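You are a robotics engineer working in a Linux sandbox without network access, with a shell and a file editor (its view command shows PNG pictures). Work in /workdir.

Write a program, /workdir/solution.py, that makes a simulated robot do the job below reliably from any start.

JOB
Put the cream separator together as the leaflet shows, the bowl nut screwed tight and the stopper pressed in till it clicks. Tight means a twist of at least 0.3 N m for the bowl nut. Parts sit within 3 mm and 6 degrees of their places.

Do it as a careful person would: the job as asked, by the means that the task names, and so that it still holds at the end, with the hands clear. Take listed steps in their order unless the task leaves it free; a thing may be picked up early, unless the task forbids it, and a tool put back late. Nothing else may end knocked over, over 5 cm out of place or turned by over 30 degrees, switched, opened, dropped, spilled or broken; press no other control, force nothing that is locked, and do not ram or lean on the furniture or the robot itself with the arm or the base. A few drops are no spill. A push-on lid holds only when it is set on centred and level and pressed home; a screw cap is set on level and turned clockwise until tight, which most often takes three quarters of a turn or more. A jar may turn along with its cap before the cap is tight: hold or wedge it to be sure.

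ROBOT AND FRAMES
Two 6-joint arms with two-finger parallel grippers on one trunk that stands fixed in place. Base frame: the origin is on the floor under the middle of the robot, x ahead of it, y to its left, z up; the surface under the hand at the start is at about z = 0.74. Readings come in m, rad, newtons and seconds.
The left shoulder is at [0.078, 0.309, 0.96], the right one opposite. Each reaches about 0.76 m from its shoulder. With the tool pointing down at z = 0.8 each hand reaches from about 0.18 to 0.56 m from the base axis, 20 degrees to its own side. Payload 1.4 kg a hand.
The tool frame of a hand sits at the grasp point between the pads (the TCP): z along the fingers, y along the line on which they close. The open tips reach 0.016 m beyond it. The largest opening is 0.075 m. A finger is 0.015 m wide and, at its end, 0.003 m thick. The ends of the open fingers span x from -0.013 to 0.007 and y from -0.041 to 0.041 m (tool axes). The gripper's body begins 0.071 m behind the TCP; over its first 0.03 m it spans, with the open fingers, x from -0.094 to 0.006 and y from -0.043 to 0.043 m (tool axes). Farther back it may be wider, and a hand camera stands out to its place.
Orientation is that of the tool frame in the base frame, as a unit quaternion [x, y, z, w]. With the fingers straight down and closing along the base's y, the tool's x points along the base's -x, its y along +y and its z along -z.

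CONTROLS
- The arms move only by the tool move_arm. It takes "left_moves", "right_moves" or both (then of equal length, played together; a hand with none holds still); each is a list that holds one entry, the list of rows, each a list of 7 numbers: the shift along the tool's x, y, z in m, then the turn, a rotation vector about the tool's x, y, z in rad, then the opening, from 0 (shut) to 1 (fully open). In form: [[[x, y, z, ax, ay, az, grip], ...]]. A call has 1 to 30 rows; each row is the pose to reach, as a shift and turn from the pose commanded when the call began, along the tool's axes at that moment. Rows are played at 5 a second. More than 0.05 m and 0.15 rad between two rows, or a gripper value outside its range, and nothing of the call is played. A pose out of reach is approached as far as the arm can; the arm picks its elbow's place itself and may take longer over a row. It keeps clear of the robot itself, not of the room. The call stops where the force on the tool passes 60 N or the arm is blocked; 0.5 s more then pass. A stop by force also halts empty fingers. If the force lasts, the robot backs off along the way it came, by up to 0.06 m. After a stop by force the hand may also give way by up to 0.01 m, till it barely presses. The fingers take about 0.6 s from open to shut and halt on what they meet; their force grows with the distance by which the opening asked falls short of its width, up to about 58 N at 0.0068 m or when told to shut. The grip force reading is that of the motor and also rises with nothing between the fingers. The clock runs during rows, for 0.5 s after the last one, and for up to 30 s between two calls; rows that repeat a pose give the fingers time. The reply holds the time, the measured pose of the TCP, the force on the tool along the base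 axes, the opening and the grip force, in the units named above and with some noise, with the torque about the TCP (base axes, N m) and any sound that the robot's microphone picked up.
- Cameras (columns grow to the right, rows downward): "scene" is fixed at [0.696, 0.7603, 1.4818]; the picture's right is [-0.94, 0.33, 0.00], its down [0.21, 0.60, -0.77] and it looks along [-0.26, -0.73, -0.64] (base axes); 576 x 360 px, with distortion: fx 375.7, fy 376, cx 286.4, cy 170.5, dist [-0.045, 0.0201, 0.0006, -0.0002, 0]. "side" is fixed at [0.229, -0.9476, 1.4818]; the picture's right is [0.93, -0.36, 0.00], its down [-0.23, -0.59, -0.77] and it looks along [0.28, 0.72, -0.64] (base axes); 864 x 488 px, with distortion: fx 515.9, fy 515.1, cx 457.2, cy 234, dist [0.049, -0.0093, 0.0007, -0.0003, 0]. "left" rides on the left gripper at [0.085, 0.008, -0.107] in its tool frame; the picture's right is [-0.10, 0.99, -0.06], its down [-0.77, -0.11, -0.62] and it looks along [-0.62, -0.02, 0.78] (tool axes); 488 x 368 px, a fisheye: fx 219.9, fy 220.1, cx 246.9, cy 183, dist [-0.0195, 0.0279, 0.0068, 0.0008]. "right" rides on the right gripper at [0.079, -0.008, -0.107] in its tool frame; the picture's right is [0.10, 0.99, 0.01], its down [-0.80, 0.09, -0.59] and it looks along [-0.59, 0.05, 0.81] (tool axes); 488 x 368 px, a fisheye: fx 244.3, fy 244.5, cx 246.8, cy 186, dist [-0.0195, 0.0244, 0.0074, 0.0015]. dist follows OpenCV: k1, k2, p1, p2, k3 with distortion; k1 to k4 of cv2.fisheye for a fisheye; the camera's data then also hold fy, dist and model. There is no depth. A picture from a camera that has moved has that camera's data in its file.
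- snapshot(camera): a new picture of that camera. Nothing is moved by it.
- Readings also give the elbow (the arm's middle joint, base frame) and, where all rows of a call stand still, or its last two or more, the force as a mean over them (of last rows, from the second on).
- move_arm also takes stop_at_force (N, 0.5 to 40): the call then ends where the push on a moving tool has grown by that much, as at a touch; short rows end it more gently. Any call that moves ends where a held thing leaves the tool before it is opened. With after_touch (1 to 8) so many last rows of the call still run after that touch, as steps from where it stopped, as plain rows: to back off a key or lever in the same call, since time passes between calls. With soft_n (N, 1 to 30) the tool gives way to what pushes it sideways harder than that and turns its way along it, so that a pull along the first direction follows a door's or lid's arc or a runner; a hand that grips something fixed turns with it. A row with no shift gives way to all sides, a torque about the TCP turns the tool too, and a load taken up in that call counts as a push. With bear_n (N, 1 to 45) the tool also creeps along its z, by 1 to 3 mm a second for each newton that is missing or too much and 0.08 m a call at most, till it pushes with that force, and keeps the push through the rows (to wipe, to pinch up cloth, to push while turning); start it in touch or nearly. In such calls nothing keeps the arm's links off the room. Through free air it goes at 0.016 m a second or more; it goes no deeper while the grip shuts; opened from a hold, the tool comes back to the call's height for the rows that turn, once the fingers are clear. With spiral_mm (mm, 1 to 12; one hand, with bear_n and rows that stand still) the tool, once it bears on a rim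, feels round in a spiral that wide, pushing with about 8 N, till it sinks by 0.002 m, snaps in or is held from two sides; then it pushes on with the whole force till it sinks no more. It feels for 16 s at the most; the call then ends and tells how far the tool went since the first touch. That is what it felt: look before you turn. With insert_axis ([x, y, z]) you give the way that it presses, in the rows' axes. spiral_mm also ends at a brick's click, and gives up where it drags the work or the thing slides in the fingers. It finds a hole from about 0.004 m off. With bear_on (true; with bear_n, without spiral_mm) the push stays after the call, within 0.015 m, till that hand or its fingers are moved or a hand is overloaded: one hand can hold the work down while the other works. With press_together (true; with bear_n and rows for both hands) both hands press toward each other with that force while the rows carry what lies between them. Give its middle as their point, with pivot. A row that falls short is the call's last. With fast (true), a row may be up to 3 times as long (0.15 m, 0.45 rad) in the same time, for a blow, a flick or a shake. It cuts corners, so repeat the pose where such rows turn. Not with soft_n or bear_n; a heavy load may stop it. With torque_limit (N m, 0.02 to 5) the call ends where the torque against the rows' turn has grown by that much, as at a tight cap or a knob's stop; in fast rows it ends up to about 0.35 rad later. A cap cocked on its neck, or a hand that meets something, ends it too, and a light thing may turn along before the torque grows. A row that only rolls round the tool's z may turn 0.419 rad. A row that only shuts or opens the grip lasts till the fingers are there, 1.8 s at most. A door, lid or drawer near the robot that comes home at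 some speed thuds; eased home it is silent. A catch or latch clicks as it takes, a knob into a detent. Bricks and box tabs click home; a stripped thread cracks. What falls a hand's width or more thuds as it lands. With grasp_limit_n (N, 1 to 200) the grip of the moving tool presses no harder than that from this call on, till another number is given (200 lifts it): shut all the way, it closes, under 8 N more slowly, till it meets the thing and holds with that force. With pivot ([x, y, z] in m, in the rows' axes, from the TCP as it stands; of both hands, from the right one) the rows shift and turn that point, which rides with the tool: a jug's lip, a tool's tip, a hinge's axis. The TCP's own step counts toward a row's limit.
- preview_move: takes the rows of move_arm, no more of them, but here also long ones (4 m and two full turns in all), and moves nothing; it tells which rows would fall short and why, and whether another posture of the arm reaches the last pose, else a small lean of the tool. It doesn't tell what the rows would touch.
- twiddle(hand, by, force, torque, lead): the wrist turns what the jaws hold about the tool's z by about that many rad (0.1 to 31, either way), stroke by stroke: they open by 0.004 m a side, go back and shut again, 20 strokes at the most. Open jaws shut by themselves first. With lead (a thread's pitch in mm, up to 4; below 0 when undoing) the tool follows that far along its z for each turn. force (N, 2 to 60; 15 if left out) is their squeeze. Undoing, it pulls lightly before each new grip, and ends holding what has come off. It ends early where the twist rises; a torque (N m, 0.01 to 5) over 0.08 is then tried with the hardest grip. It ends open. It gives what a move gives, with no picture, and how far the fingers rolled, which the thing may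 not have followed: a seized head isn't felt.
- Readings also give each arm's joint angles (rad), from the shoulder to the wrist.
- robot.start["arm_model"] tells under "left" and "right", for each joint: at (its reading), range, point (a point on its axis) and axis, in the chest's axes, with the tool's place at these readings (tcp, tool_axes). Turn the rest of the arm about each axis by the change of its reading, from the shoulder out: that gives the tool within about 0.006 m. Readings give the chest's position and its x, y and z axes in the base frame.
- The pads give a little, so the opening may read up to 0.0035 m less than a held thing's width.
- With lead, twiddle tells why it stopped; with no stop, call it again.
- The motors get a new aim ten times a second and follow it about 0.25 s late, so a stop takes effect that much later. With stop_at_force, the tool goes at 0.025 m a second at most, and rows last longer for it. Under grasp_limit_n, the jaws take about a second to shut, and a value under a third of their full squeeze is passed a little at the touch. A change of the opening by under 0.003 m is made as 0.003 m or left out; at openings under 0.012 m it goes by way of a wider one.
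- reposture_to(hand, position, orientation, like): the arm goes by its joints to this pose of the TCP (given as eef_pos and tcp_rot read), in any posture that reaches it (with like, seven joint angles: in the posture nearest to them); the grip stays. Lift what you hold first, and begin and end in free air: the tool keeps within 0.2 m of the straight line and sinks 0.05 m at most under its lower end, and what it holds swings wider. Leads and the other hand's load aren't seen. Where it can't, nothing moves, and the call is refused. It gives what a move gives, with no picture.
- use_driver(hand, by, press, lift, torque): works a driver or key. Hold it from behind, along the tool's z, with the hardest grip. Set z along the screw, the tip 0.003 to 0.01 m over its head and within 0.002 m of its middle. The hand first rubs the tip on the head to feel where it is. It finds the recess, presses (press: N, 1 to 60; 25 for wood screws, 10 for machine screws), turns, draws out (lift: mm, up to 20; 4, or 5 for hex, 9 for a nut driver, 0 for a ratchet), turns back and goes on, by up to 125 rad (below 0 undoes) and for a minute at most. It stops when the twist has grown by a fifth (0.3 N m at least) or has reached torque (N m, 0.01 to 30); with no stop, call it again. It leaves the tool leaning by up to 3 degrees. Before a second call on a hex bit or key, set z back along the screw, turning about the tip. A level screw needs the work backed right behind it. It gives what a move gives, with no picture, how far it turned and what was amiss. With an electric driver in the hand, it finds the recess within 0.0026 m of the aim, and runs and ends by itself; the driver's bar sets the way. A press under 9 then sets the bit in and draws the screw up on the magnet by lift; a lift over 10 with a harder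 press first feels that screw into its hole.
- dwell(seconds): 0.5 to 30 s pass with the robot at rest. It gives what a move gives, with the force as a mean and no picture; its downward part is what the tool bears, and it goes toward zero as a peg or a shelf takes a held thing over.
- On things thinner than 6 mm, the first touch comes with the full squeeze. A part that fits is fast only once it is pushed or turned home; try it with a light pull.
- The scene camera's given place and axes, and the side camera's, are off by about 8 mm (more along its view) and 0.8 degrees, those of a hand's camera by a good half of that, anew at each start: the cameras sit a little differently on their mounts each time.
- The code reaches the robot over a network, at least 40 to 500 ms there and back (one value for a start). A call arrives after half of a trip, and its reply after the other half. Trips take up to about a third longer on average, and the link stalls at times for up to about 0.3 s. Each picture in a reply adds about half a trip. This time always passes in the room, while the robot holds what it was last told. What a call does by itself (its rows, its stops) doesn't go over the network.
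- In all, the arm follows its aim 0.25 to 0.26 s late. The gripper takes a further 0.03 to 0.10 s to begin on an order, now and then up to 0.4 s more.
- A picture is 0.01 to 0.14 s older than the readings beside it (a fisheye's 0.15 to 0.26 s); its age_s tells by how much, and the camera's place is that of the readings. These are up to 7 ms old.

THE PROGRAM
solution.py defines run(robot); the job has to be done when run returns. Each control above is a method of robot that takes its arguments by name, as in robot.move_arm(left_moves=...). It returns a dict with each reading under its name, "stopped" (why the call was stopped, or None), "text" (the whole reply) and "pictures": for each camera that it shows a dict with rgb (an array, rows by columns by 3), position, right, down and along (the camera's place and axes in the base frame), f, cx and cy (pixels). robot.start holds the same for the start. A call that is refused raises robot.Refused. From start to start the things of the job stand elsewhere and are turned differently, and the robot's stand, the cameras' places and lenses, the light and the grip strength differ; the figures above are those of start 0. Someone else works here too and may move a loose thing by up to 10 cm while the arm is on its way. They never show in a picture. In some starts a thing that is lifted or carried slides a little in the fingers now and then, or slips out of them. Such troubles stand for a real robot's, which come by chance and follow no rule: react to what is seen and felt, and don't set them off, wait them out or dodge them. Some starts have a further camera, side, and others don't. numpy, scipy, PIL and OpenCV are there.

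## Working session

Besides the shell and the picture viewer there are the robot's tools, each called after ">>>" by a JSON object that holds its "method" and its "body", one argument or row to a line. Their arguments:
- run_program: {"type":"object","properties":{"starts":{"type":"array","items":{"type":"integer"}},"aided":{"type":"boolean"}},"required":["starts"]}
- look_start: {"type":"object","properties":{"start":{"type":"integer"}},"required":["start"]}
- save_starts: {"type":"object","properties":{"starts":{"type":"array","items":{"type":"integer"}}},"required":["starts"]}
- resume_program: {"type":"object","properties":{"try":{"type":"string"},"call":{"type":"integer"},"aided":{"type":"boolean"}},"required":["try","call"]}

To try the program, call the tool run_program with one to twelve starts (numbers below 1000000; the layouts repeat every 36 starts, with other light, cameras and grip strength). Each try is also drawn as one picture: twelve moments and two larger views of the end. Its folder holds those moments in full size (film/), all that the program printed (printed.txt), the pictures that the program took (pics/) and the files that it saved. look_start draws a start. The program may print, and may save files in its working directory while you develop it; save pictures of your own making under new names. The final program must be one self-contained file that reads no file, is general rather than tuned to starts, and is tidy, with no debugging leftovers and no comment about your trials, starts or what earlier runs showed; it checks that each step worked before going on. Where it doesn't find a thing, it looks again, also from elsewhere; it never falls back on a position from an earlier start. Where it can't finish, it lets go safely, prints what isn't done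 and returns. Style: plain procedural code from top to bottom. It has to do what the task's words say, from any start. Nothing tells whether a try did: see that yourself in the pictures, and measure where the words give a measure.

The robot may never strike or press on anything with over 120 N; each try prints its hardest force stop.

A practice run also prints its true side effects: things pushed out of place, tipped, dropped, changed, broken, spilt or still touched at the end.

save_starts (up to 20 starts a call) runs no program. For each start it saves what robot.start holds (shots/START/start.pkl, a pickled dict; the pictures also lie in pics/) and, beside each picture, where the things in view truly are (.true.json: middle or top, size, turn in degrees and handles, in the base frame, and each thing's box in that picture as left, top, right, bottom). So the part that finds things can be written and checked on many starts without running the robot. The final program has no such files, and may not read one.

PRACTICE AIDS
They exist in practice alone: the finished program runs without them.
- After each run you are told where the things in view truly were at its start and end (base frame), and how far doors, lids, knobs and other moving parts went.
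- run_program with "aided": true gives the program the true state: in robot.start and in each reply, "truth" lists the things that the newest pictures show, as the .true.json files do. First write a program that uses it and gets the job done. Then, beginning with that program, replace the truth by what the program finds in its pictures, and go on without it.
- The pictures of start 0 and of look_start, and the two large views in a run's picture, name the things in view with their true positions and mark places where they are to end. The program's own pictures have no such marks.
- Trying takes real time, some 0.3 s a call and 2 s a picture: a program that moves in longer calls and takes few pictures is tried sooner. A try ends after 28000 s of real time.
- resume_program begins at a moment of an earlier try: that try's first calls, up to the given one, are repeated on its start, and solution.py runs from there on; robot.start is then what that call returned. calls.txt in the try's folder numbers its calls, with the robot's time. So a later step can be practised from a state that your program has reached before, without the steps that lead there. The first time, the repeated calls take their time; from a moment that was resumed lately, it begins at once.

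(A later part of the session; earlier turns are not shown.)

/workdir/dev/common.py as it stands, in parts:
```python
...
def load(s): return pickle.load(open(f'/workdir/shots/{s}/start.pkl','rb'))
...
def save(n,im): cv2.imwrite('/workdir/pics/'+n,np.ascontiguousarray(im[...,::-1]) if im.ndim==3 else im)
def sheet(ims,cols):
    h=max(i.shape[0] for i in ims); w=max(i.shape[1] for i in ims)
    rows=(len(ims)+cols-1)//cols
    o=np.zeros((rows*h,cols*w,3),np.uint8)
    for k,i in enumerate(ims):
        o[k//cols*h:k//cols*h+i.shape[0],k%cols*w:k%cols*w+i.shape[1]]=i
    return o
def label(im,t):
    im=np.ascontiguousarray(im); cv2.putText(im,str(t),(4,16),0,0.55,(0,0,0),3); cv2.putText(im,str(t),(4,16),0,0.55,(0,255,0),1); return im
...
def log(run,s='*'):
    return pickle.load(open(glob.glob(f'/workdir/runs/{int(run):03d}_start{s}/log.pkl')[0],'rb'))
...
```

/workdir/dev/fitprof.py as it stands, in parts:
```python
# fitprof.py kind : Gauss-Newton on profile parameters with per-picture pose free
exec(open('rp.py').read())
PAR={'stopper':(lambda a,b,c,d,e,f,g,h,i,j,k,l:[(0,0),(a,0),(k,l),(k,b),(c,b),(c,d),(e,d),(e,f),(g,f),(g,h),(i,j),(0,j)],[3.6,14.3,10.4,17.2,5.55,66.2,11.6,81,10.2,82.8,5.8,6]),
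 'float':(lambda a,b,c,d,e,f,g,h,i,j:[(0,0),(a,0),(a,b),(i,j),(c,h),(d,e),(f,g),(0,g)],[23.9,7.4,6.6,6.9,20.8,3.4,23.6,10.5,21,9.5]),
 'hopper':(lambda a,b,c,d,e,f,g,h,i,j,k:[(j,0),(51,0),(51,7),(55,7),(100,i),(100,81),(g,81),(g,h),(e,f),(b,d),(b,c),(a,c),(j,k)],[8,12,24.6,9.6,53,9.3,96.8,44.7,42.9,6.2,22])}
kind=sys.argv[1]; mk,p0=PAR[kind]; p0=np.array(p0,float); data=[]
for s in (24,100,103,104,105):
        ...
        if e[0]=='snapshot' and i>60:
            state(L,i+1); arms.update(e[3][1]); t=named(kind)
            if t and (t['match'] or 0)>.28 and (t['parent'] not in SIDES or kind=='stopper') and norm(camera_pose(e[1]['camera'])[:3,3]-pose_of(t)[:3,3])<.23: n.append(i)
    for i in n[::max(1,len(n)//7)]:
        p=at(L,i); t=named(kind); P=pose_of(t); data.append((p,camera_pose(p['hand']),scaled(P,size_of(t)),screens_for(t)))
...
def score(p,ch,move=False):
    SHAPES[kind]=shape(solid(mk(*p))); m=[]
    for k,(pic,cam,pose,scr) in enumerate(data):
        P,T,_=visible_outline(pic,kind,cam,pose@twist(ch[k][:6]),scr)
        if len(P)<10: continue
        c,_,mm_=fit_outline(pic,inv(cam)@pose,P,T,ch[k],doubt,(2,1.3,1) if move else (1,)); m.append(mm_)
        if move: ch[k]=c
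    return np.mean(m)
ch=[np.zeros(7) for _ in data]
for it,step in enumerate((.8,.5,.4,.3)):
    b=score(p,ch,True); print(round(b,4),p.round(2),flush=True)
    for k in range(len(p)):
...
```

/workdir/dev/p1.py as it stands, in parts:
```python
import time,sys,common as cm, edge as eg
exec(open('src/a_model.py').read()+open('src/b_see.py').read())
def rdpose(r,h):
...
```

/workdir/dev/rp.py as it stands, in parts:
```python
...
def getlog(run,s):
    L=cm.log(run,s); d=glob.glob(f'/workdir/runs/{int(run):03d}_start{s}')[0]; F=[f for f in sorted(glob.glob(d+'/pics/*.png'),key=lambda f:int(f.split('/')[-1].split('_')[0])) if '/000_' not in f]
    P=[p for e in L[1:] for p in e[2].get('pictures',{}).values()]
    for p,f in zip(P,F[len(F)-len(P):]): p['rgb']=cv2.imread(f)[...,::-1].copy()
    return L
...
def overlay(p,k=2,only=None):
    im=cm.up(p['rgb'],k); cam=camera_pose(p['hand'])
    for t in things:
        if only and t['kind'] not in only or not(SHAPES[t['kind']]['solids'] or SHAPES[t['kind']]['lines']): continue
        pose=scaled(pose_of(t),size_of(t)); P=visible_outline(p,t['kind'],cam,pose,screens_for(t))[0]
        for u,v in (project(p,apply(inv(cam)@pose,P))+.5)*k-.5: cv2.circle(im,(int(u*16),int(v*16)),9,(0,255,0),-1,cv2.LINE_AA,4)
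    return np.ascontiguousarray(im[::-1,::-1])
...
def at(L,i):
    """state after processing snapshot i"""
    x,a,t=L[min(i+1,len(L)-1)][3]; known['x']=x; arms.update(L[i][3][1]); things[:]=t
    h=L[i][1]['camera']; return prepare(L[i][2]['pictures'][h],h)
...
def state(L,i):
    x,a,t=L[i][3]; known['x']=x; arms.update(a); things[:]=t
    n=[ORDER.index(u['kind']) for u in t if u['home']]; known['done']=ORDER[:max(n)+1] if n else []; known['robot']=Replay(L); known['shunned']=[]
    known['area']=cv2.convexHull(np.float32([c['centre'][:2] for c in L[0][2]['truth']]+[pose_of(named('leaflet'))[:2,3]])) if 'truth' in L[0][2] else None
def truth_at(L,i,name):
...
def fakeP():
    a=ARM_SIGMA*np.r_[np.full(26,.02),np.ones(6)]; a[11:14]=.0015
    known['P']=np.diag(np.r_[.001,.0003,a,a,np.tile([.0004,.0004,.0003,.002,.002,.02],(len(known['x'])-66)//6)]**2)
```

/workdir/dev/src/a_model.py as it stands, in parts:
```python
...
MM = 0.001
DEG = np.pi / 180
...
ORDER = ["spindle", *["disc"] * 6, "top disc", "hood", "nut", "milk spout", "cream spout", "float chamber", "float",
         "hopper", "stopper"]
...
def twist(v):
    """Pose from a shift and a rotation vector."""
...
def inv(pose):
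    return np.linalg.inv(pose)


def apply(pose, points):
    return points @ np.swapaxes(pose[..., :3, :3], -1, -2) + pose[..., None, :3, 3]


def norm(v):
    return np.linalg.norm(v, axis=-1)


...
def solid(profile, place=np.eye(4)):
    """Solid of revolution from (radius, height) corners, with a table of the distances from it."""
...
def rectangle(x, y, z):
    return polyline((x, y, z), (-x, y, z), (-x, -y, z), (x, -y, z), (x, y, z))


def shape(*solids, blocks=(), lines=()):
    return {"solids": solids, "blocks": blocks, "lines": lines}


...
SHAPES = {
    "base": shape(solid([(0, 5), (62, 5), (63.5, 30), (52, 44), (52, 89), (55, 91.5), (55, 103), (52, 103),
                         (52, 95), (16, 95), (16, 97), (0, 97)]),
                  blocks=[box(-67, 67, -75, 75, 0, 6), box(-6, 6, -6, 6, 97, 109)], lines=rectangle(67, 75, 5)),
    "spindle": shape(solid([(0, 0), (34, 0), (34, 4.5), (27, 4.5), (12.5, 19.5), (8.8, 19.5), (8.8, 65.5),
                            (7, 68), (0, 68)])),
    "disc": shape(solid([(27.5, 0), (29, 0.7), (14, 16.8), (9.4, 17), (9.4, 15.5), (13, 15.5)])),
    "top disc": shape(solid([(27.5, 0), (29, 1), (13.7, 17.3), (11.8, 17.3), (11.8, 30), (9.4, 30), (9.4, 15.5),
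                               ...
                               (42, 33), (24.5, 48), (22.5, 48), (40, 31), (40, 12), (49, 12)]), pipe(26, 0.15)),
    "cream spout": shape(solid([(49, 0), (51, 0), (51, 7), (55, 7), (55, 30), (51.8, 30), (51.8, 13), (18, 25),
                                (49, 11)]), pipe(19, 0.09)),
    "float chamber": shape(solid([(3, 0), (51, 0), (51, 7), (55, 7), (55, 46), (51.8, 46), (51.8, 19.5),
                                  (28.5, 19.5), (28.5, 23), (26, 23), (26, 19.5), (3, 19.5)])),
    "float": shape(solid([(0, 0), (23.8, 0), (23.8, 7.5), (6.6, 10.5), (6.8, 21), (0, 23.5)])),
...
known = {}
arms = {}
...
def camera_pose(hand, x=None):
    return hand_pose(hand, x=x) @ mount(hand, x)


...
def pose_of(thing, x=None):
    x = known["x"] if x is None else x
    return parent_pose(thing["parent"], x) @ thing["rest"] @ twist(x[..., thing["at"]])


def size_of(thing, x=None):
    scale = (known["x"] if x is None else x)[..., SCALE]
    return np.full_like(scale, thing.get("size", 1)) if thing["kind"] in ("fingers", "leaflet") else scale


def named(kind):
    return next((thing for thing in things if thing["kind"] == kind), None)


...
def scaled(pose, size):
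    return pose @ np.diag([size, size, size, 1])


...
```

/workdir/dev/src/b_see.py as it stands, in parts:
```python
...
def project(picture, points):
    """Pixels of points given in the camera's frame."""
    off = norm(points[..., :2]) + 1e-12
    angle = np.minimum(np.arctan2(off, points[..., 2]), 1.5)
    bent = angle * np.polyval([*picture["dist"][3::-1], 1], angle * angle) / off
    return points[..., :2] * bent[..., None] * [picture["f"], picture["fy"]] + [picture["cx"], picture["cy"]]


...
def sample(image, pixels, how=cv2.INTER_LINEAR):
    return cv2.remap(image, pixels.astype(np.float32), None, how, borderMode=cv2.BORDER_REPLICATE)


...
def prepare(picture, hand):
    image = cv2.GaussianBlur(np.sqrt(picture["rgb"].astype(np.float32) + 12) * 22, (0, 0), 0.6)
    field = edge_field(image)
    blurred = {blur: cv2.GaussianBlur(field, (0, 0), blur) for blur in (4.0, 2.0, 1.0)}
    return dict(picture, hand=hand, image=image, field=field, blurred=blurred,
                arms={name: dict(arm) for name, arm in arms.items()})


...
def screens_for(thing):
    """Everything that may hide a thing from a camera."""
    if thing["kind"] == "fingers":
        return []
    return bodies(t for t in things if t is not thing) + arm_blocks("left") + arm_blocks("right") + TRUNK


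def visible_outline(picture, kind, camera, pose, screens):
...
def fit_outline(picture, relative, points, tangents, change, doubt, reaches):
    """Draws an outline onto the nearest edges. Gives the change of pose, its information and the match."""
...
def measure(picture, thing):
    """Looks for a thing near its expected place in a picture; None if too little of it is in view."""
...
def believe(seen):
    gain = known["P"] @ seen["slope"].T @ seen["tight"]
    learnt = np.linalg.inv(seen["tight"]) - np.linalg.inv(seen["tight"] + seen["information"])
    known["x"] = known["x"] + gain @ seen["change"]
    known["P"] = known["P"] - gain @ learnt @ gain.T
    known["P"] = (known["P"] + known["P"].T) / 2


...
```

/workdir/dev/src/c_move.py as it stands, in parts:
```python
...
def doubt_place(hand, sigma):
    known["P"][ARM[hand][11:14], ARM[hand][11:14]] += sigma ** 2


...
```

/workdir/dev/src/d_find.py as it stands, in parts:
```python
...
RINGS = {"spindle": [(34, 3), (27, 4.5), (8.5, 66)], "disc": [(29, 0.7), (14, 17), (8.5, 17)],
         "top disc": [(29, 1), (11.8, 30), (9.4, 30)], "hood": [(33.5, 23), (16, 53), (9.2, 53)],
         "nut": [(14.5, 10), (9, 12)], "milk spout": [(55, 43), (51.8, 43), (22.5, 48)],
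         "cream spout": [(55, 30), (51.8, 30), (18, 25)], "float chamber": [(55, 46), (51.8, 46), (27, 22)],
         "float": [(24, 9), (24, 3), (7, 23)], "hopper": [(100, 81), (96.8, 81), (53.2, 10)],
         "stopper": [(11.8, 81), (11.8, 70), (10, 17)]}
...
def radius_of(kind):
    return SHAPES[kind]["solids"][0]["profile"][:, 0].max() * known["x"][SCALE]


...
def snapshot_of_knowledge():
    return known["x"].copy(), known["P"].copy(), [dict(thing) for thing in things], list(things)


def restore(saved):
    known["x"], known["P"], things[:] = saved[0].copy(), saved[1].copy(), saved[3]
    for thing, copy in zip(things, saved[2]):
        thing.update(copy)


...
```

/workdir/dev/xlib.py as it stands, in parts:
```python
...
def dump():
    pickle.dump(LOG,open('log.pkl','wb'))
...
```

View /workdir/pics/a.png

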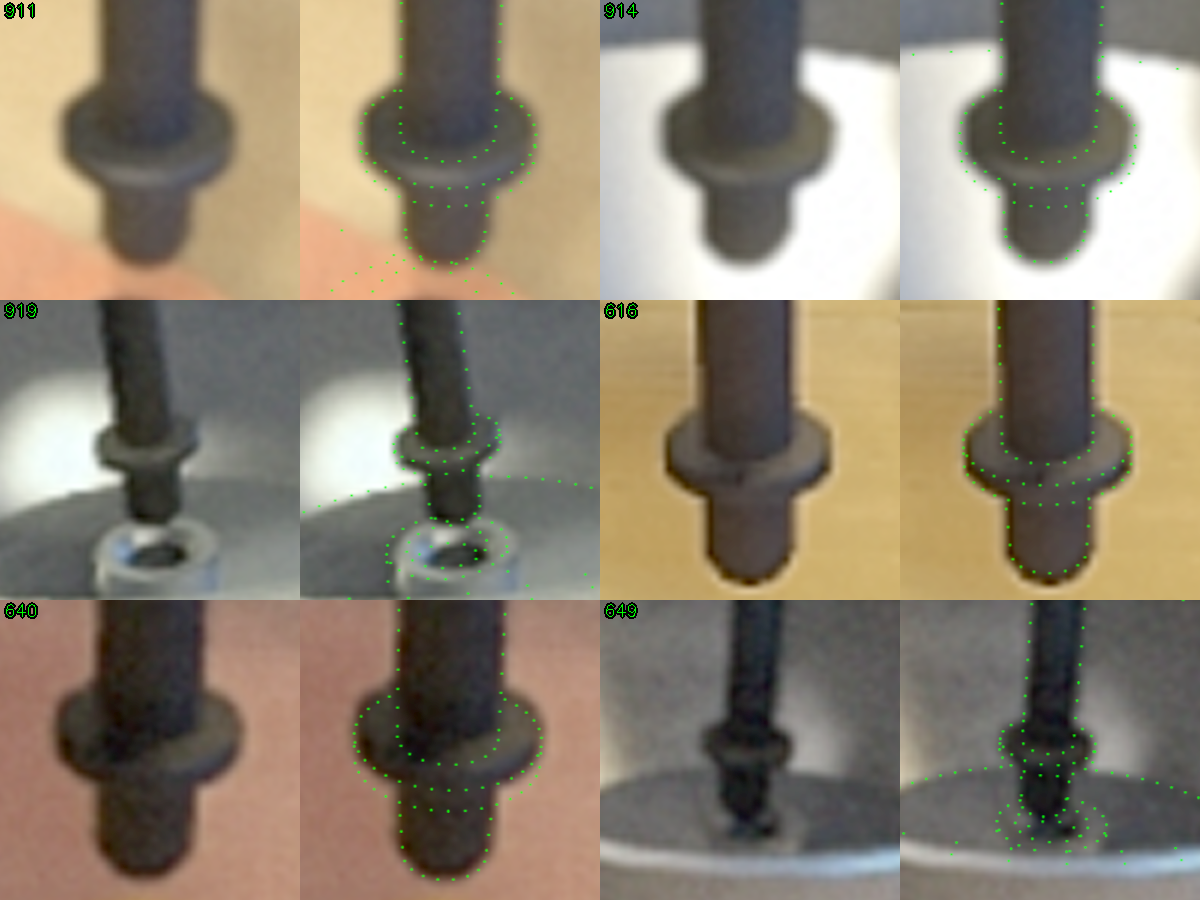

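```bash
cd /workdir/dev; python - <<'E'
s=open('fitprof.py').read()
s=s.replace("kind=sys.argv[1]; mk,p0=PAR[kind];","""kind=sys.argv[1]; S0=dict(SHAPES[kind]); pr=(S0['solids'][0]['profile'][:-1]*1e3).round(2); R=sorted(set(pr[:,0])-{0}); Z=sorted(set(pr[:,1])-{0})
mk=lambda *v:[(v[R.index(r)] if r else 0, v[len(R)+Z.index(z)] if z else 0) for r,z in pr]; p0=R+Z; print(kind,len(R));""")
s=s.replace("SHAPES[kind]=shape(solid(mk(*p)))","SHAPES[kind]=dict(S0,solids=(solid(mk(*p)),*S0['solids'][1:]))")
s=s.replace("print(round(b,4),p.round(2),flush=True)","it or print(round(b,4),p.round(2),flush=True)").replace("(.8,.5,.4,.3)","(.6,.4,.3)").replace("i>60","i>50").replace("t=named(kind)\n","t=named(kind)\n            if t and t['home'] and ORDER.index(kind)<len(known['done'])-1: continue\n")
open('fitprof2.py','w').write(s)
E
(for k in base "milk spout" "cream spout" hood; do python fitprof2.py "$k"; done) > f1.txt 2>&1 & (for k in "float chamber" spindle "top disc" nut disc; do python fitprof2.py "$k"; done) > f2.txt 2>&1; wait; cat f1.txt f2.txt
```

```text
base 5
Traceback (most recent call last):
  File "/workdir/dev/fitprof2.py", line 12, in <module>
    state(L,i+1); arms.update(e[3][1]); t=named(kind)
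    ~~~~~^^^^^^^
  File "<string>", line 47, in state
  File "<string>", line 253, in pose_of
TypeError: 'NoneType' object is not subscriptable
milk spout 9
Traceback (most recent call last):
  File "/workdir/dev/fitprof2.py", line 12, in <module>
    state(L,i+1); arms.update(e[3][1]); t=named(kind)
    ~~~~~^^^^^^^
  File "<string>", line 47, in state
  File "<string>", line 253, in pose_of
TypeError: 'NoneType' object is not subscriptable
cream spout 5
Traceback (most recent call last):
  File "/workdir/dev/fitprof2.py", line 12, in <module>
    state(L,i+1); arms.update(e[3][1]); t=named(kind)
    ~~~~~^^^^^^^
  File "<string>", line 47, in state
  File "<string>", line 253, in pose_of
TypeError: 'NoneType' object is not subscriptable
hood 4
Traceback (most recent call last):
  File "/workdir/dev/fitprof2.py", line 12, in <module>
    state(L,i+1); arms.update(e[3][1]); t=named(kind)
    ~~~~~^^^^^^^
  File "<string>", line 47, in state
  File "<string>", line 253, in pose_of
TypeError: 'NoneType' object is not subscriptable
float chamber 6
Traceback (most recent call last):
  File "/workdir/dev/fitprof2.py", line 12, in <module>
    state(L,i+1); arms.update(e[3][1]); t=named(kind)
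    ~~~~~^^^^^^^
  File "<string>", line 47, in state
  File "<string>", line 253, in pose_of
TypeError: 'NoneType' object is not subscriptable
spindle 5
Traceback (most recent call last):
  File "/workdir/dev/fitprof2.py", line 12, in <module>
    state(L,i+1); arms.update(e[3][1]); t=named(kind)
    ~~~~~^^^^^^^
  File "<string>", line 47, in state
  File "<string>", line 253, in pose_of
TypeError: 'NoneType' object is not subscriptable
top disc 6
Traceback (most recent call last):
  File "/workdir/dev/fitprof2.py", line 12, in <module>
    state(L,i+1); arms.update(e[3][1]); t=named(kind)
    ~~~~~^^^^^^^
  File "<string>", line 47, in state
  File "<string>", line 253, in pose_of
TypeError: 'NoneType' object is not subscriptable
nut 2
Traceback (most recent call last):
  File "/workdir/dev/fitprof2.py", line 12, in <module>
    state(L,i+1); arms.update(e[3][1]); t=named(kind)
    ~~~~~^^^^^^^
  File "<string>", line 47, in state
  File "<string>", line 253, in pose_of
TypeError: 'NoneType' object is not subscriptable
disc 5
Traceback (most recent call last):
  File "/workdir/dev/fitprof2.py", line 12, in <module>
    state(L,i+1); arms.update(e[3][1]); t=named(kind)
    ~~~~~^^^^^^^
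  File "<string>", line 47, in state
  File "<string>", line 253, in pose_of
TypeError: 'NoneType' object is not subscriptable
```

```bash
cd /workdir/dev; sed -i 's/i>50/i>54/' fitprof2.py; sed -i "s/if 'truth' in L\[0\]\[2\] else None/if 'truth' in L[0][2] and named('leaflet') else None/" rp.py
(for k in base "milk spout" "cream spout" hood; do python fitprof2.py "$k" 2>&1 | tail -4; done) > f1.txt & (for k in "float chamber" spindle "top disc" nut disc; do python fitprof2.py "$k" 2>&1 | tail -4; done) > f2.txt ; wait; cat f1.txt f2.txt
```

```text
base 5
9
0.368 [ 16.   52.   55.   62.   63.5   5.   30.   44.   89.   91.5  95.   97.  103. ]
0.4 [ 14.93  51.8   54.99  61.55  63.1    3.93  30.66  43.63  90.24  90.37  93.7   97.68 102.95]
milk spout 9
27
0.5807 [22.5 24.5 40.  42.  43.  49.  51.  51.8 55.   7.  12.  15.  31.  33.  43.  48. ]
0.5974 [22.47 25.39 41.3  42.13 43.42 47.91 51.63 51.58 55.06  6.78 10.79 15.03 32.3  32.41 42.81 48.21]
cream spout 5
29
0.6322 [18.  49.  51.  51.8 55.   7.  11.  13.  25.  30. ]
0.6707 [17.99 48.9  49.7  51.67 55.03  6.38  9.97 11.73 24.26 30.22]
hood 4
40
0.6021 [ 9.2 16.  31.  33.5 22.  23.  43.  53. ]
0.6125 [ 8.81 15.76 31.   33.44 22.01 23.26 42.82 52.66]
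float chamber 6
25
0.4545 [ 3.  26.  28.5 51.  51.8 55.   7.  19.5 23.  46. ]
0.5014 [ 3.43 25.46 29.26 49.7  51.58 54.88  6.17 19.06 23.22 46.06]
spindle 5
24
0.6172 [ 7.   8.8 12.5 27.  34.   4.5 19.5 65.5 68. ]
0.6301 [ 6.68  8.88 12.42 26.86 34.15  4.58 19.71 65.92 68.09]
top disc 6
51
0.545 [ 9.4 11.8 13.  13.7 27.5 29.   1.  15.5 17.3 30. ]
0.5608 [ 9.55 11.85 13.   13.41 26.48 29.03  0.77 14.87 17.01 30.01]
nut 2
42
0.6735 [ 9.  14.5 12. ]
0.6893 [ 9.16 14.28 12.11]
disc 5
42
0.4578 [ 9.4 13.  14.  27.5 29.   0.7 15.5 16.8 17. ]
0.5148 [ 9.65 12.85 13.33 28.52 29.07  0.72 16.4  16.93 16.98]
```

```bash
cd /workdir/dev; python - <<'E'
s=open('src/a_model.py').read()
s=s.replace("(51.8, 13), (18, 25),\n                                (49, 11)]","(51.8, 12), (18, 24.3),\n                                (49, 10)]")
s=s.replace("(51.8, 19.5),\n                                  (28.5, 19.5), (28.5, 23), (26, 23), (26, 19.5), (3, 19.5)]","(51.8, 19),\n                                  (29.2, 19), (29.2, 23), (25.5, 23), (25.5, 19), (3, 19)]")
s=s.replace("(29, 0.7), (14, 16.8), (9.4, 17), (9.4, 15.5), (13, 15.5)]","(29, 0.7), (13.4, 16.9), (9.6, 17), (9.6, 16), (12.8, 16)]")
open('src/a_model.py','w').write(s)
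E
cat > off.py <<'E'
# off.py run starts: true offsets of the stack over time
exec(open('rp.py').read())
for s in sys.argv[2:]:
    L=cm.log(sys.argv[1],s); last={}; prev=None; print('==',s)
    for i,e in enumerate(L):
        if e[0]!='snapshot' or i<60: continue
        state(L,i); k=known['x'][0]
        for t in e[2].get('truth',[]):
            c=np.array(t['centre'][:2])-('spout' in t['name'])*.0366*k*np.array([np.cos(t['yaw']*DEG),np.sin(t['yaw']*DEG)]); last[t['name']]=c
        n=len(known['done'])
        if n>=11 and (n!=prev or i>len(L)-4):
            ax=np.mean([v for m,v in last.items() if any(w in m for w in('spindle','nut'))],0)
            print(i,n,*['%s %.0f,%.0f'%(w[:4],*(v-ax)*1e3) for w in('white','yellow','chamber','blue','hopper','stopper') for m,v in last.items() if w in m and norm(v-ax)<.02], '| est base-axis %.1f,%.1f'%tuple((pose_of(named('base'))[:2,3]-ax)*1e3))
        prev=n
E
python off.py 18 24 100 103 104 105
```

```text
== 24
754 11 whit 1,-1 | est base-axis 1.7,-0.2
786 12 whit 2,-1 yell 1,0 | est base-axis 1.6,-0.2
814 13 whit 2,-1 yell 1,0 cham 1,2 | est base-axis 1.7,-0.2
843 14 whit 2,-1 yell 1,0 cham 1,2 blue -1,0 | est base-axis 1.6,-0.2
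903 15 whit 1,0 yell 0,2 cham 0,3 blue 1,4 hopp 1,2 | est base-axis 1.6,-0.1
979 16 whit 2,0 yell 2,1 cham 1,2 blue 1,4 hopp 1,2 stop 1,2 | est base-axis 1.6,-0.2
991 16 whit 1,1 yell 2,3 cham 1,3 blue 1,5 hopp 1,3 stop 1,3 | est base-axis 1.6,-0.2
== 100
539 11 whit -0,-0 | est base-axis 1.3,-3.5
567 12 whit 1,-1 yell 2,-3 | est base-axis 1.3,-3.5
595 13 whit 1,-1 yell 2,-2 cham 1,-1 | est base-axis 1.3,-3.5
624 14 whit 1,-1 yell 2,-2 cham 1,-1 blue 0,-2 | est base-axis 1.3,-3.5
654 15 whit 2,-1 yell 2,-2 cham 1,-1 blue 0,-2 hopp 1,-1 | est base-axis 1.3,-3.5
== 103
551 11 whit -0,0 | est base-axis 0.8,4.5
612 12 whit 2,1 yell 1,1 | est base-axis 0.8,4.6
649 13 whit 2,1 yell 1,1 cham 1,1 | est base-axis 0.8,4.6
735 14 whit 2,1 yell 1,1 cham 1,1 blue 0,1 | est base-axis 0.7,4.5
767 15 whit 2,-0 yell 1,1 cham 1,1 blue -1,1 hopp 1,2 | est base-axis 0.7,4.5
816 15 whit 2,-0 yell 1,1 cham 1,1 blue -1,1 hopp 1,2 | est base-axis 0.7,4.5
== 104
488 11 whit 2,0 | est base-axis -3.7,6.1
518 12 whit 2,0 yell 0,-0 | est base-axis -3.7,6.2
545 13 whit 2,0 yell 0,-0 cham -1,1 | est base-axis -3.6,6.1
579 14 whit 2,0 yell 0,-0 cham -1,1 blue -2,-1 | est base-axis -3.6,6.1
608 15 whit 2,0 yell 0,-0 cham -1,1 blue -2,-1 hopp -1,1 | est base-axis -3.6,6.1
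== 105
470 11 whit 1,-0 | est base-axis -6.5,-2.3
496 12 whit 1,-0 yell -0,0 | est base-axis -6.5,-2.3
521 13 whit 1,-0 yell -0,0 cham 1,2 | est base-axis -6.5,-2.3
608 14 whit 1,-0 yell -0,0 cham 1,2 blue -1,2 | est base-axis -6.7,-2.3
633 15 whit 1,-0 yell -0,0 cham 1,2 blue -1,2 hopp 1,1 | est base-axis -6.7,-2.3
```

```bash
cd /workdir/dev; cat > mv.py <<'E'
# mv.py run: things that moved without being held
import common as cm,sys,glob,numpy as np
for d in sorted(glob.glob('../runs/%03d_start*'%int(sys.argv[1]))):
    s=d.split('start')[1]; L=cm.log(sys.argv[1],s); last={}; o=[]; clock=0
    for i,e in enumerate(L):
        clock=e[2].get('clock',clock)
        if e[0] not in('snapshot','start'): continue
        for t in e[2].get('truth',[]):
            c=np.array(t['centre']); n=t['name']
            if 'cone' in n: continue
            if n in last and last[n] is not None:
                if abs(c[2]-last[n][1][2])>.004: last[n]=None; continue
                if np.linalg.norm(c-last[n][1])>.008: o.append('%s calls %d-%d t=%.0f by %.0f'%(n,last[n][0],i,clock,np.linalg.norm(c-last[n][1])*1e3))
            if last.get(n,1) is not None: last[n]=(i,c)
    print(s,o)
E
for r in 15 16 17 18; do echo run $r; python mv.py $r; done
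```

```text
run 15
4 []
run 16
0 []
3 []
4 []
run 17
0 []
3 []
4 []
5 []
run 18
100 []
101 []
102 []
103 []
104 []
105 []
24 ['bowl nut calls 442-453 t=822 by 20', 'bowl nut calls 514-525 t=944 by 52']
4 []
```

```bash
cd /workdir/dev; cat > w1.py <<'E'
exec(open('rp.py').read())
for s,n,k in ((100,'nut','nut'),(103,'blue','float'),(105,'blue','float')):
    L=cm.log(18,s); p=None; o=[]
    for i,e in enumerate(L):
        for t in e[2].get('truth',[]):
            if n in t['name'] and t['centre']!=p: p=t['centre']; o.append((i,p))
    state(L,60); print(s,o[:3],pose_of(named(k))[:3,3])
E
python w1.py; for s in 100 103 105; do head -18 ../runs/018_start$s/out.txt | grep "nut\|float \["; done
```

```text
100 [(0, [0.318, -0.158, 0.742]), (362, [0.317, -0.158, 0.775]), (365, [0.45, 0.032, 0.918])] [ 0.319  -0.1621  0.7386]
103 [(0, [0.383, -0.105, 0.744]), (705, [0.384, -0.104, 0.744]), (708, [0.385, -0.102, 0.744])] [ 0.3852 -0.1003  0.7362]
105 [(0, [0.347, -0.056, 0.743]), (578, [0.348, -0.056, 0.743]), (581, [0.35, -0.054, 0.743])] [ 0.3413 -0.0585  0.733 ]
55 float [(0.46, 0.37, -0.12), (0.16, 0.14, 0.48), (0.14, 0.15, 0.38)]
55 nut [(0.59, 0.32, -0.16), (0.12, 0.13, -0.44), (0.07, 0.67, 0.4)]
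52 float [(0.5, 0.38, -0.1), (0.15, 0.12, -0.36), (0.14, 0.4, -0.37)]
52 nut [(0.5, 0.41, -0.37), (0.21, 0.43, 0.01), (0.12, 0.43, -0.22)]
52 float [(0.47, 0.34, -0.06), (0.22, 0.14, -0.15), (0.12, 0.13, 0.46)]
52 nut [(0.51, 0.26, 0.02), (0.14, 0.31, 0.2), (0.11, 0.29, 0.34)]
```

```bash
cd /workdir/dev; cat > w1.py <<'E'
exec(open('rp.py').read())
np.set_printoptions(precision=1); ims=[]
for s,i,k in ((100,302,'nut'),(103,649,'float'),(105,521,'float'),(102,256,'hood')):
    L=getlog(18,s); p=at(L,i); state(L,i); fakeP(); h=p['hand']; doubt_place(h,.003); eye=camera_pose(h)[:3,3]; ims.append(overlay(p,2)[60:660,150:800]); print(s,arms[h]['q']/DEG)
    for t in sorted([t for t in things if t['kind'] in RINGS or t['kind']=='base'],key=lambda t:norm(pose_of(t)[:3,3]-eye)/radius_of(t['kind'])):
        b=snapshot_of_knowledge(); m=measure(p,t)
        if m: believe(m); print('  ',t['kind'],'%.2f share %.2f n %d surprise %.0f'%(m['match'],m['share'],m['count'],m['surprise']),(camera_pose(h)[:3,3]-eye)*1e3); restore(b)
cm.save('a.png',cm.sheet(ims,2))
E
python w1.py
```

```text
100 [ 18.6  19.9 131.7  24.4  29.6  75.5]
   base 0.38 share 0.68 n 226 surprise 4 [0.  5.  2.6]
   float 0.69 share 0.93 n 113 surprise 0 [-0.6 -0.4 -0.3]
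   nut 0.87 share 1.00 n 105 surprise 0 [-0.2 -0.8  1.1]
103 [ 37.9  25.8 120.4  14.  -23.3 -46.5]
   base 0.32 share 0.61 n 283 surprise 4 [-1.6  3.   5.1]
   hopper 0.56 share 0.70 n 185 surprise 3 [-0.9  4.3  2.1]
   float 0.69 share 1.00 n 141 surprise 0 [-0.3  0.5 -0.2]
105 [ 40.9  22.  128.6  -1.4  -0.7  -3.2]
   hopper 0.38 share 0.25 n 70 surprise 1 [ 1.5 -0.1 -1.6]
   base 0.38 share 0.41 n 189 surprise 4 [-2.9 -0.9  5.9]
   float 0.66 share 1.00 n 150 surprise 0 [-0.1  0.4 -0.3]
   stopper 0.38 share 0.77 n 76 surprise 0 [-0.9 -1.   0.9]
102 [29.  37.3 95.7  2.4 -0.6  2.9]
   hopper 0.73 share 0.26 n 79 surprise 4 [ 5.  -3.9 -1.3]
   base 0.32 share 0.93 n 430 surprise 3 [-0.6 -5.4  1. ]
   hood 0.62 share 1.00 n 224 surprise 1 [-1.3 -2.6  1.5]
   spindle 0.24 share 0.40 n 88 surprise 1 [-2.2  1.6  2.2]
   top disc 0.46 share 0.95 n 152 surprise 1 [-2.  -1.7  1.4]
   cream spout 0.21 share 0.19 n 30 surprise 0 [-0.5 -0.   0.1]
   stopper 0.32 share 0.23 n 21 surprise 0 [-1.1 -0.4 -1.4]
```

View /workdir/pics/a.png

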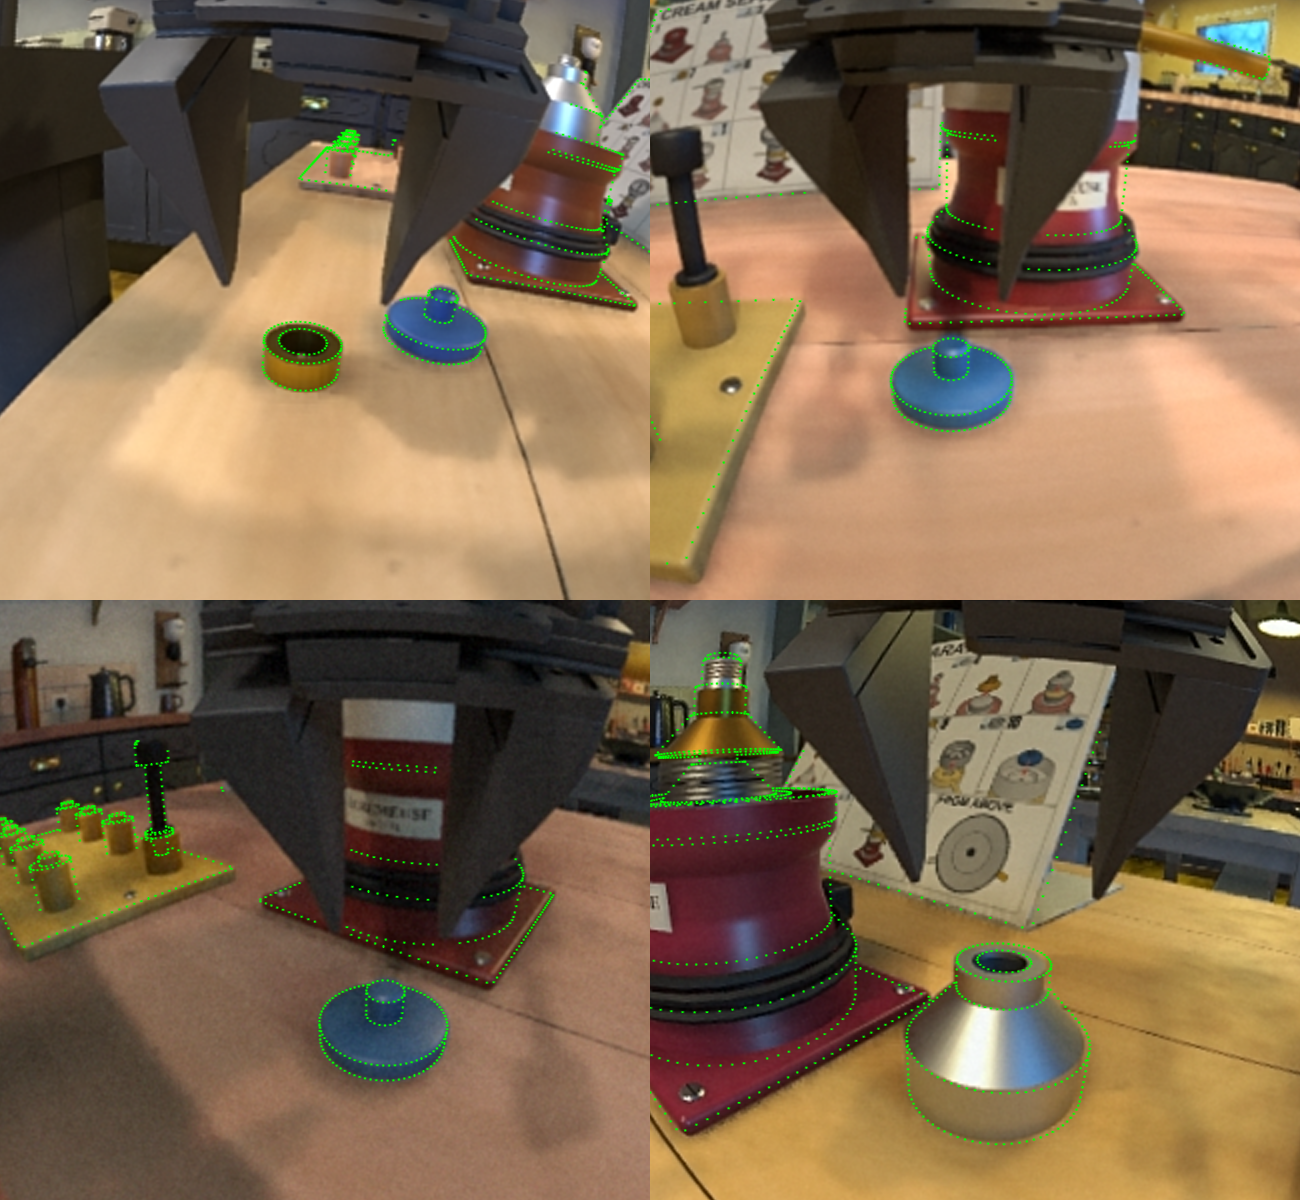

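```bash
cd /workdir/dev; cat > bdata.py <<'E'
exec(open('rp.py').read())
data=[]
for s in (24,100,101,102,103,104,105):
    L=getlog(18,s); n=[]
    for i,e in enumerate(L[:-1]):
        if e[0]=='snapshot' and i>56:
            state(L,i); t=named('base'); c=camera_pose(e[1]['camera'])[:3,3]
            if norm(c-pose_of(t)[:3,3])<.32 and all(norm(c-d)>.05 for _,d in n): n.append((i,c))
    k=0
    for i,c in sorted(n,key=lambda a:a[1][2]):
        p=at(L,i); state(L,i); fakeP(); t=named('base'); b=0
        P,T,sh=visible_outline(p,'base',camera_pose(p['hand']),scaled(pose_of(t),size_of(t)),screens_for(t))
        if sh<.4: continue
        for u in sorted([u for u in things if u['kind'] in RINGS],key=lambda u:norm(pose_of(u)[:3,3]-c)):
            m=measure(p,u)
            if m and m['share']>.5 and m['match']>.4: believe(m); b+=1
        if b and k<11: k+=1; data.append(({a:b for a,b in p.items() if a in('rgb','f','fy','cx','cy','dist','hand')},camera_pose(p['hand']),scaled(pose_of(t),size_of(t)),screens_for(t)))
    print(s,k)
pickle.dump(data,open('bdata.pkl','wb'))
E
python bdata.py; cat > bfit.py <<'E'
exec(open('rp.py').read())
data=pickle.load(open('bdata.pkl','rb')); ims=[]
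data.sort(key=lambda d:d[1][2,3]-d[2][2,3])
for pic,cam,pose,scr in data[:12]:
    eye=(inv(pose)@cam)[:3,3]; d=norm(eye[:2]); a0=np.arctan2(eye[1],eye[0])
    r,z=np.meshgrid(np.r_[np.arange(-70,-35,.25),np.arange(35,70,.25)]*MM,np.arange(110,-2,-.25)*MM); a=a0+np.sign(r)*np.arccos(abs(r)/d)
    im=sample(pic['rgb'],project(pic,apply(inv(cam)@pose,np.dstack([abs(r)*np.cos(a),abs(r)*np.sin(a),z]))),cv2.INTER_CUBIC); im=(255*(im/255.)**.65).astype(np.uint8)
    im[::40,::4]=(0,255,0); im[::4,0:140:40]=(0,255,0); im[::4,160::40]=(0,255,0); ims.append(cm.label(im,'%d'%(eye[2]*1e3)))
cm.save('a.png',cm.sheet(ims,4))
E
python bfit.py
```

```text
24 11
100 10
101 1
102 4
103 10
104 8
105 8
```

View /workdir/pics/a.png

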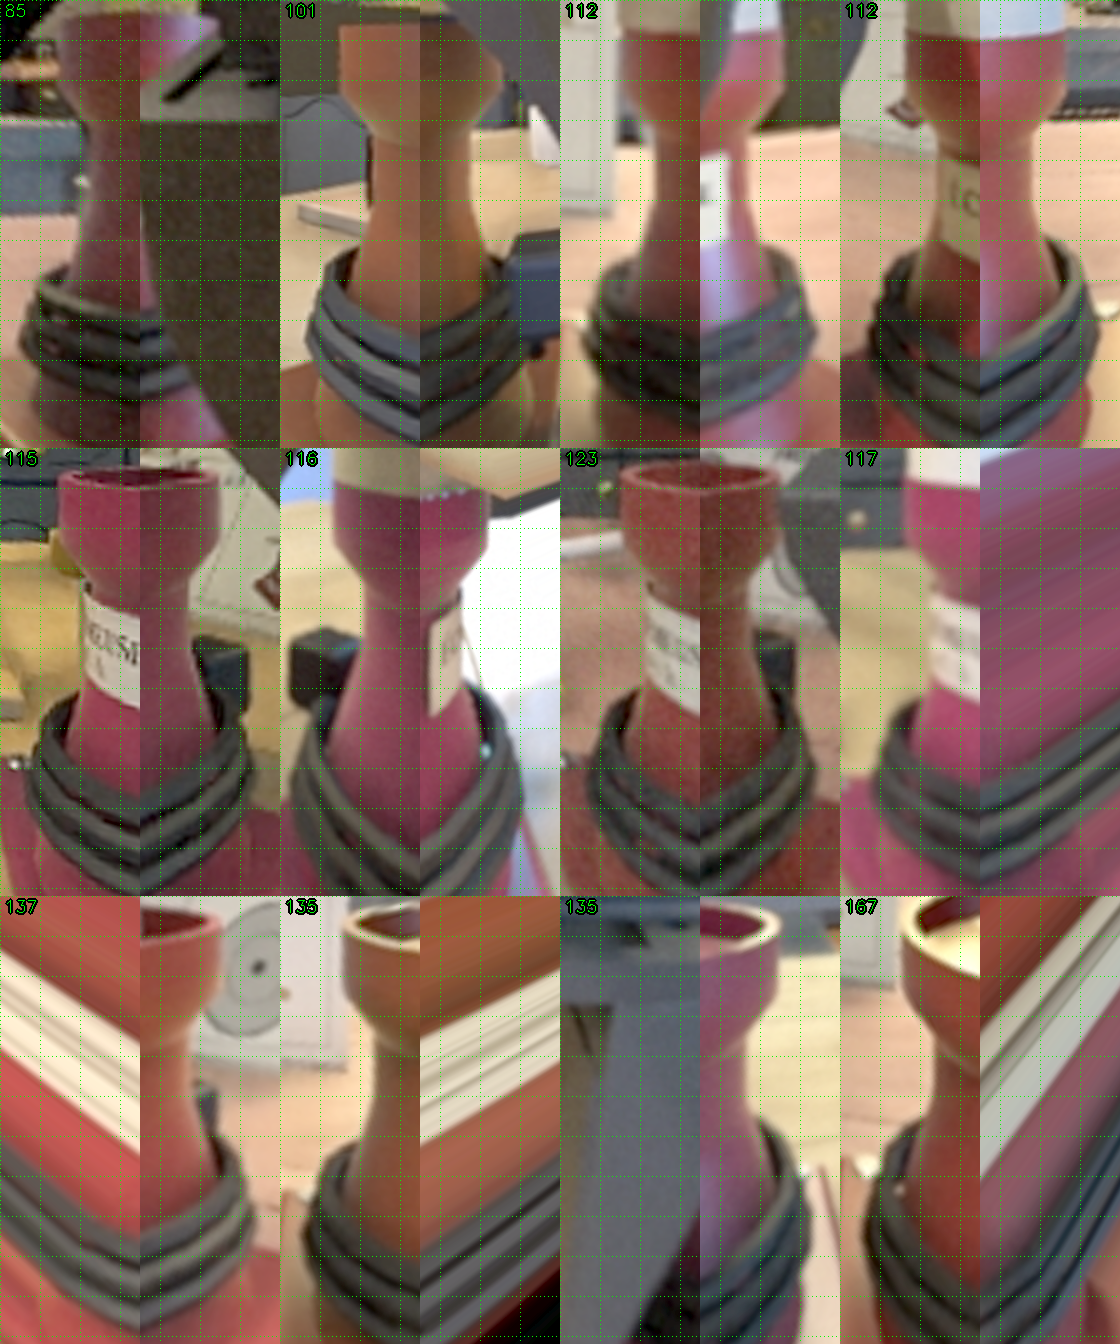

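```bash
cd /workdir/dev; cat > bfit.py <<'E'
exec(open('rp.py').read())
data=[(prepare(p,p['hand']),*r) for p,*r in pickle.load(open('bdata.pkl','rb'))]
def mk(a,b,c,d,e,f,g,h,i,j,k,l,m,n,o,px,py,pz): return shape(solid([(0,pz),(a,pz),(b,c),(d,e),(f,e),(g,h),(i,j),(k,l),(k,m),(n,m),(n,o),(15,o),(15,97.5),(0,97.5)]),lines=rectangle(px,py,pz))
p=np.array([61,64,27,60,41,52,47,60,47,76,55,87,103,51.8,94,67,75,5.]); kind='base'
doubt=np.diag(np.r_[.0004,.0004,.0004,.002,.002,.02,.001]**2); ch=[np.zeros(7) for _ in data]
def score(p,move=False):
    SHAPES[kind]=mk(*p); m=[]
    for k,(pic,cam,pose,scr) in enumerate(data):
        P,T,_=visible_outline(pic,kind,cam,pose@twist(ch[k][:6]),scr)
        c,_,x=fit_outline(pic,inv(cam)@pose,P,T,ch[k],doubt,(1.5,1) if move else (1,)); m.append(x)
        if move: ch[k]=c
    return np.mean(m)
for step in (1,.7,.5):
    print(round(score(p,True),3),p.round(1),flush=True)
    for k in range(len(p)):
        e=np.eye(len(p))[k]*step; lo,hi,b=score(p-e),score(p+e),score(p); cv=lo+hi-2*b
        p+=e*(np.clip((lo-hi)/(2*cv),-1,1) if cv<0 else np.sign(hi-lo))
print(round(score(p,True),3),p.round(1),np.mean(ch,0)*1e3,np.std(ch,0)*1e3); ims=[]
for (pic,cam,pose,scr),c in list(zip(data,ch))[1::4][:12]:
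    pose=pose@twist(c[:6]); P=visible_outline(pic,kind,cam,pose,scr)[0]; k=2; o=(255*(cm.up(pic['rgb'],k)/255.)**.7).astype(np.uint8)
    for u,v in (project(pic,apply(inv(cam)@pose,P))+.5)*k-.5: cv2.circle(o,(int(u*16),int(v*16)),9,(0,255,0),-1,cv2.LINE_AA,4)
    for a in range(0,360,30):
        u,v=project(pic,apply(inv(cam)@pose,np.array([[.068*np.cos(a*DEG),.068*np.sin(a*DEG),.05]])))[0]*k; cv2.putText(o,str(a//30),(int(u),int(v)),0,.4,(255,255,0))
    u,v=project(pic,apply(inv(cam)@pose,np.array([[0,0,.04]])))[0]; ims+=[cv2.getRectSubPix(o,(340,340),(u*k,v*k))]
cm.save('a.png',cm.sheet(ims,4))
E
time python bfit.py
```

```text
0.468 [ 61.   64.   27.   60.   41.   52.   47.   60.   47.   76.   55.   87.  103.   51.8  94.   67.   75.    5. ]
0.497 [ 60.   64.   27.6  59.6  40.2  53.   46.5  60.6  46.9  75.9  55.   86.5 103.1  51.9  94.   68.   75.    6. ]
0.505 [ 59.7  64.   27.5  59.4  39.5  53.7  46.6  60.7  46.9  75.8  55.   86.6 103.2  51.9  94.   67.9  74.9   6.4]
0.509 [ 59.6  64.   27.5  59.9  39.5  54.2  46.6  60.7  46.9  75.8  55.1  86.7 103.2  51.9  94.   68.   74.8   6.6] [ 0.1257 -0.0121  0.0396  0.2155  0.112   1.5854  0.0221] [0.3099 0.3181 0.2757 0.6881 0.6833 7.4503 0.2916]
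real	1m23.207s
user	1m22.389s
sys	0m0.321s
```

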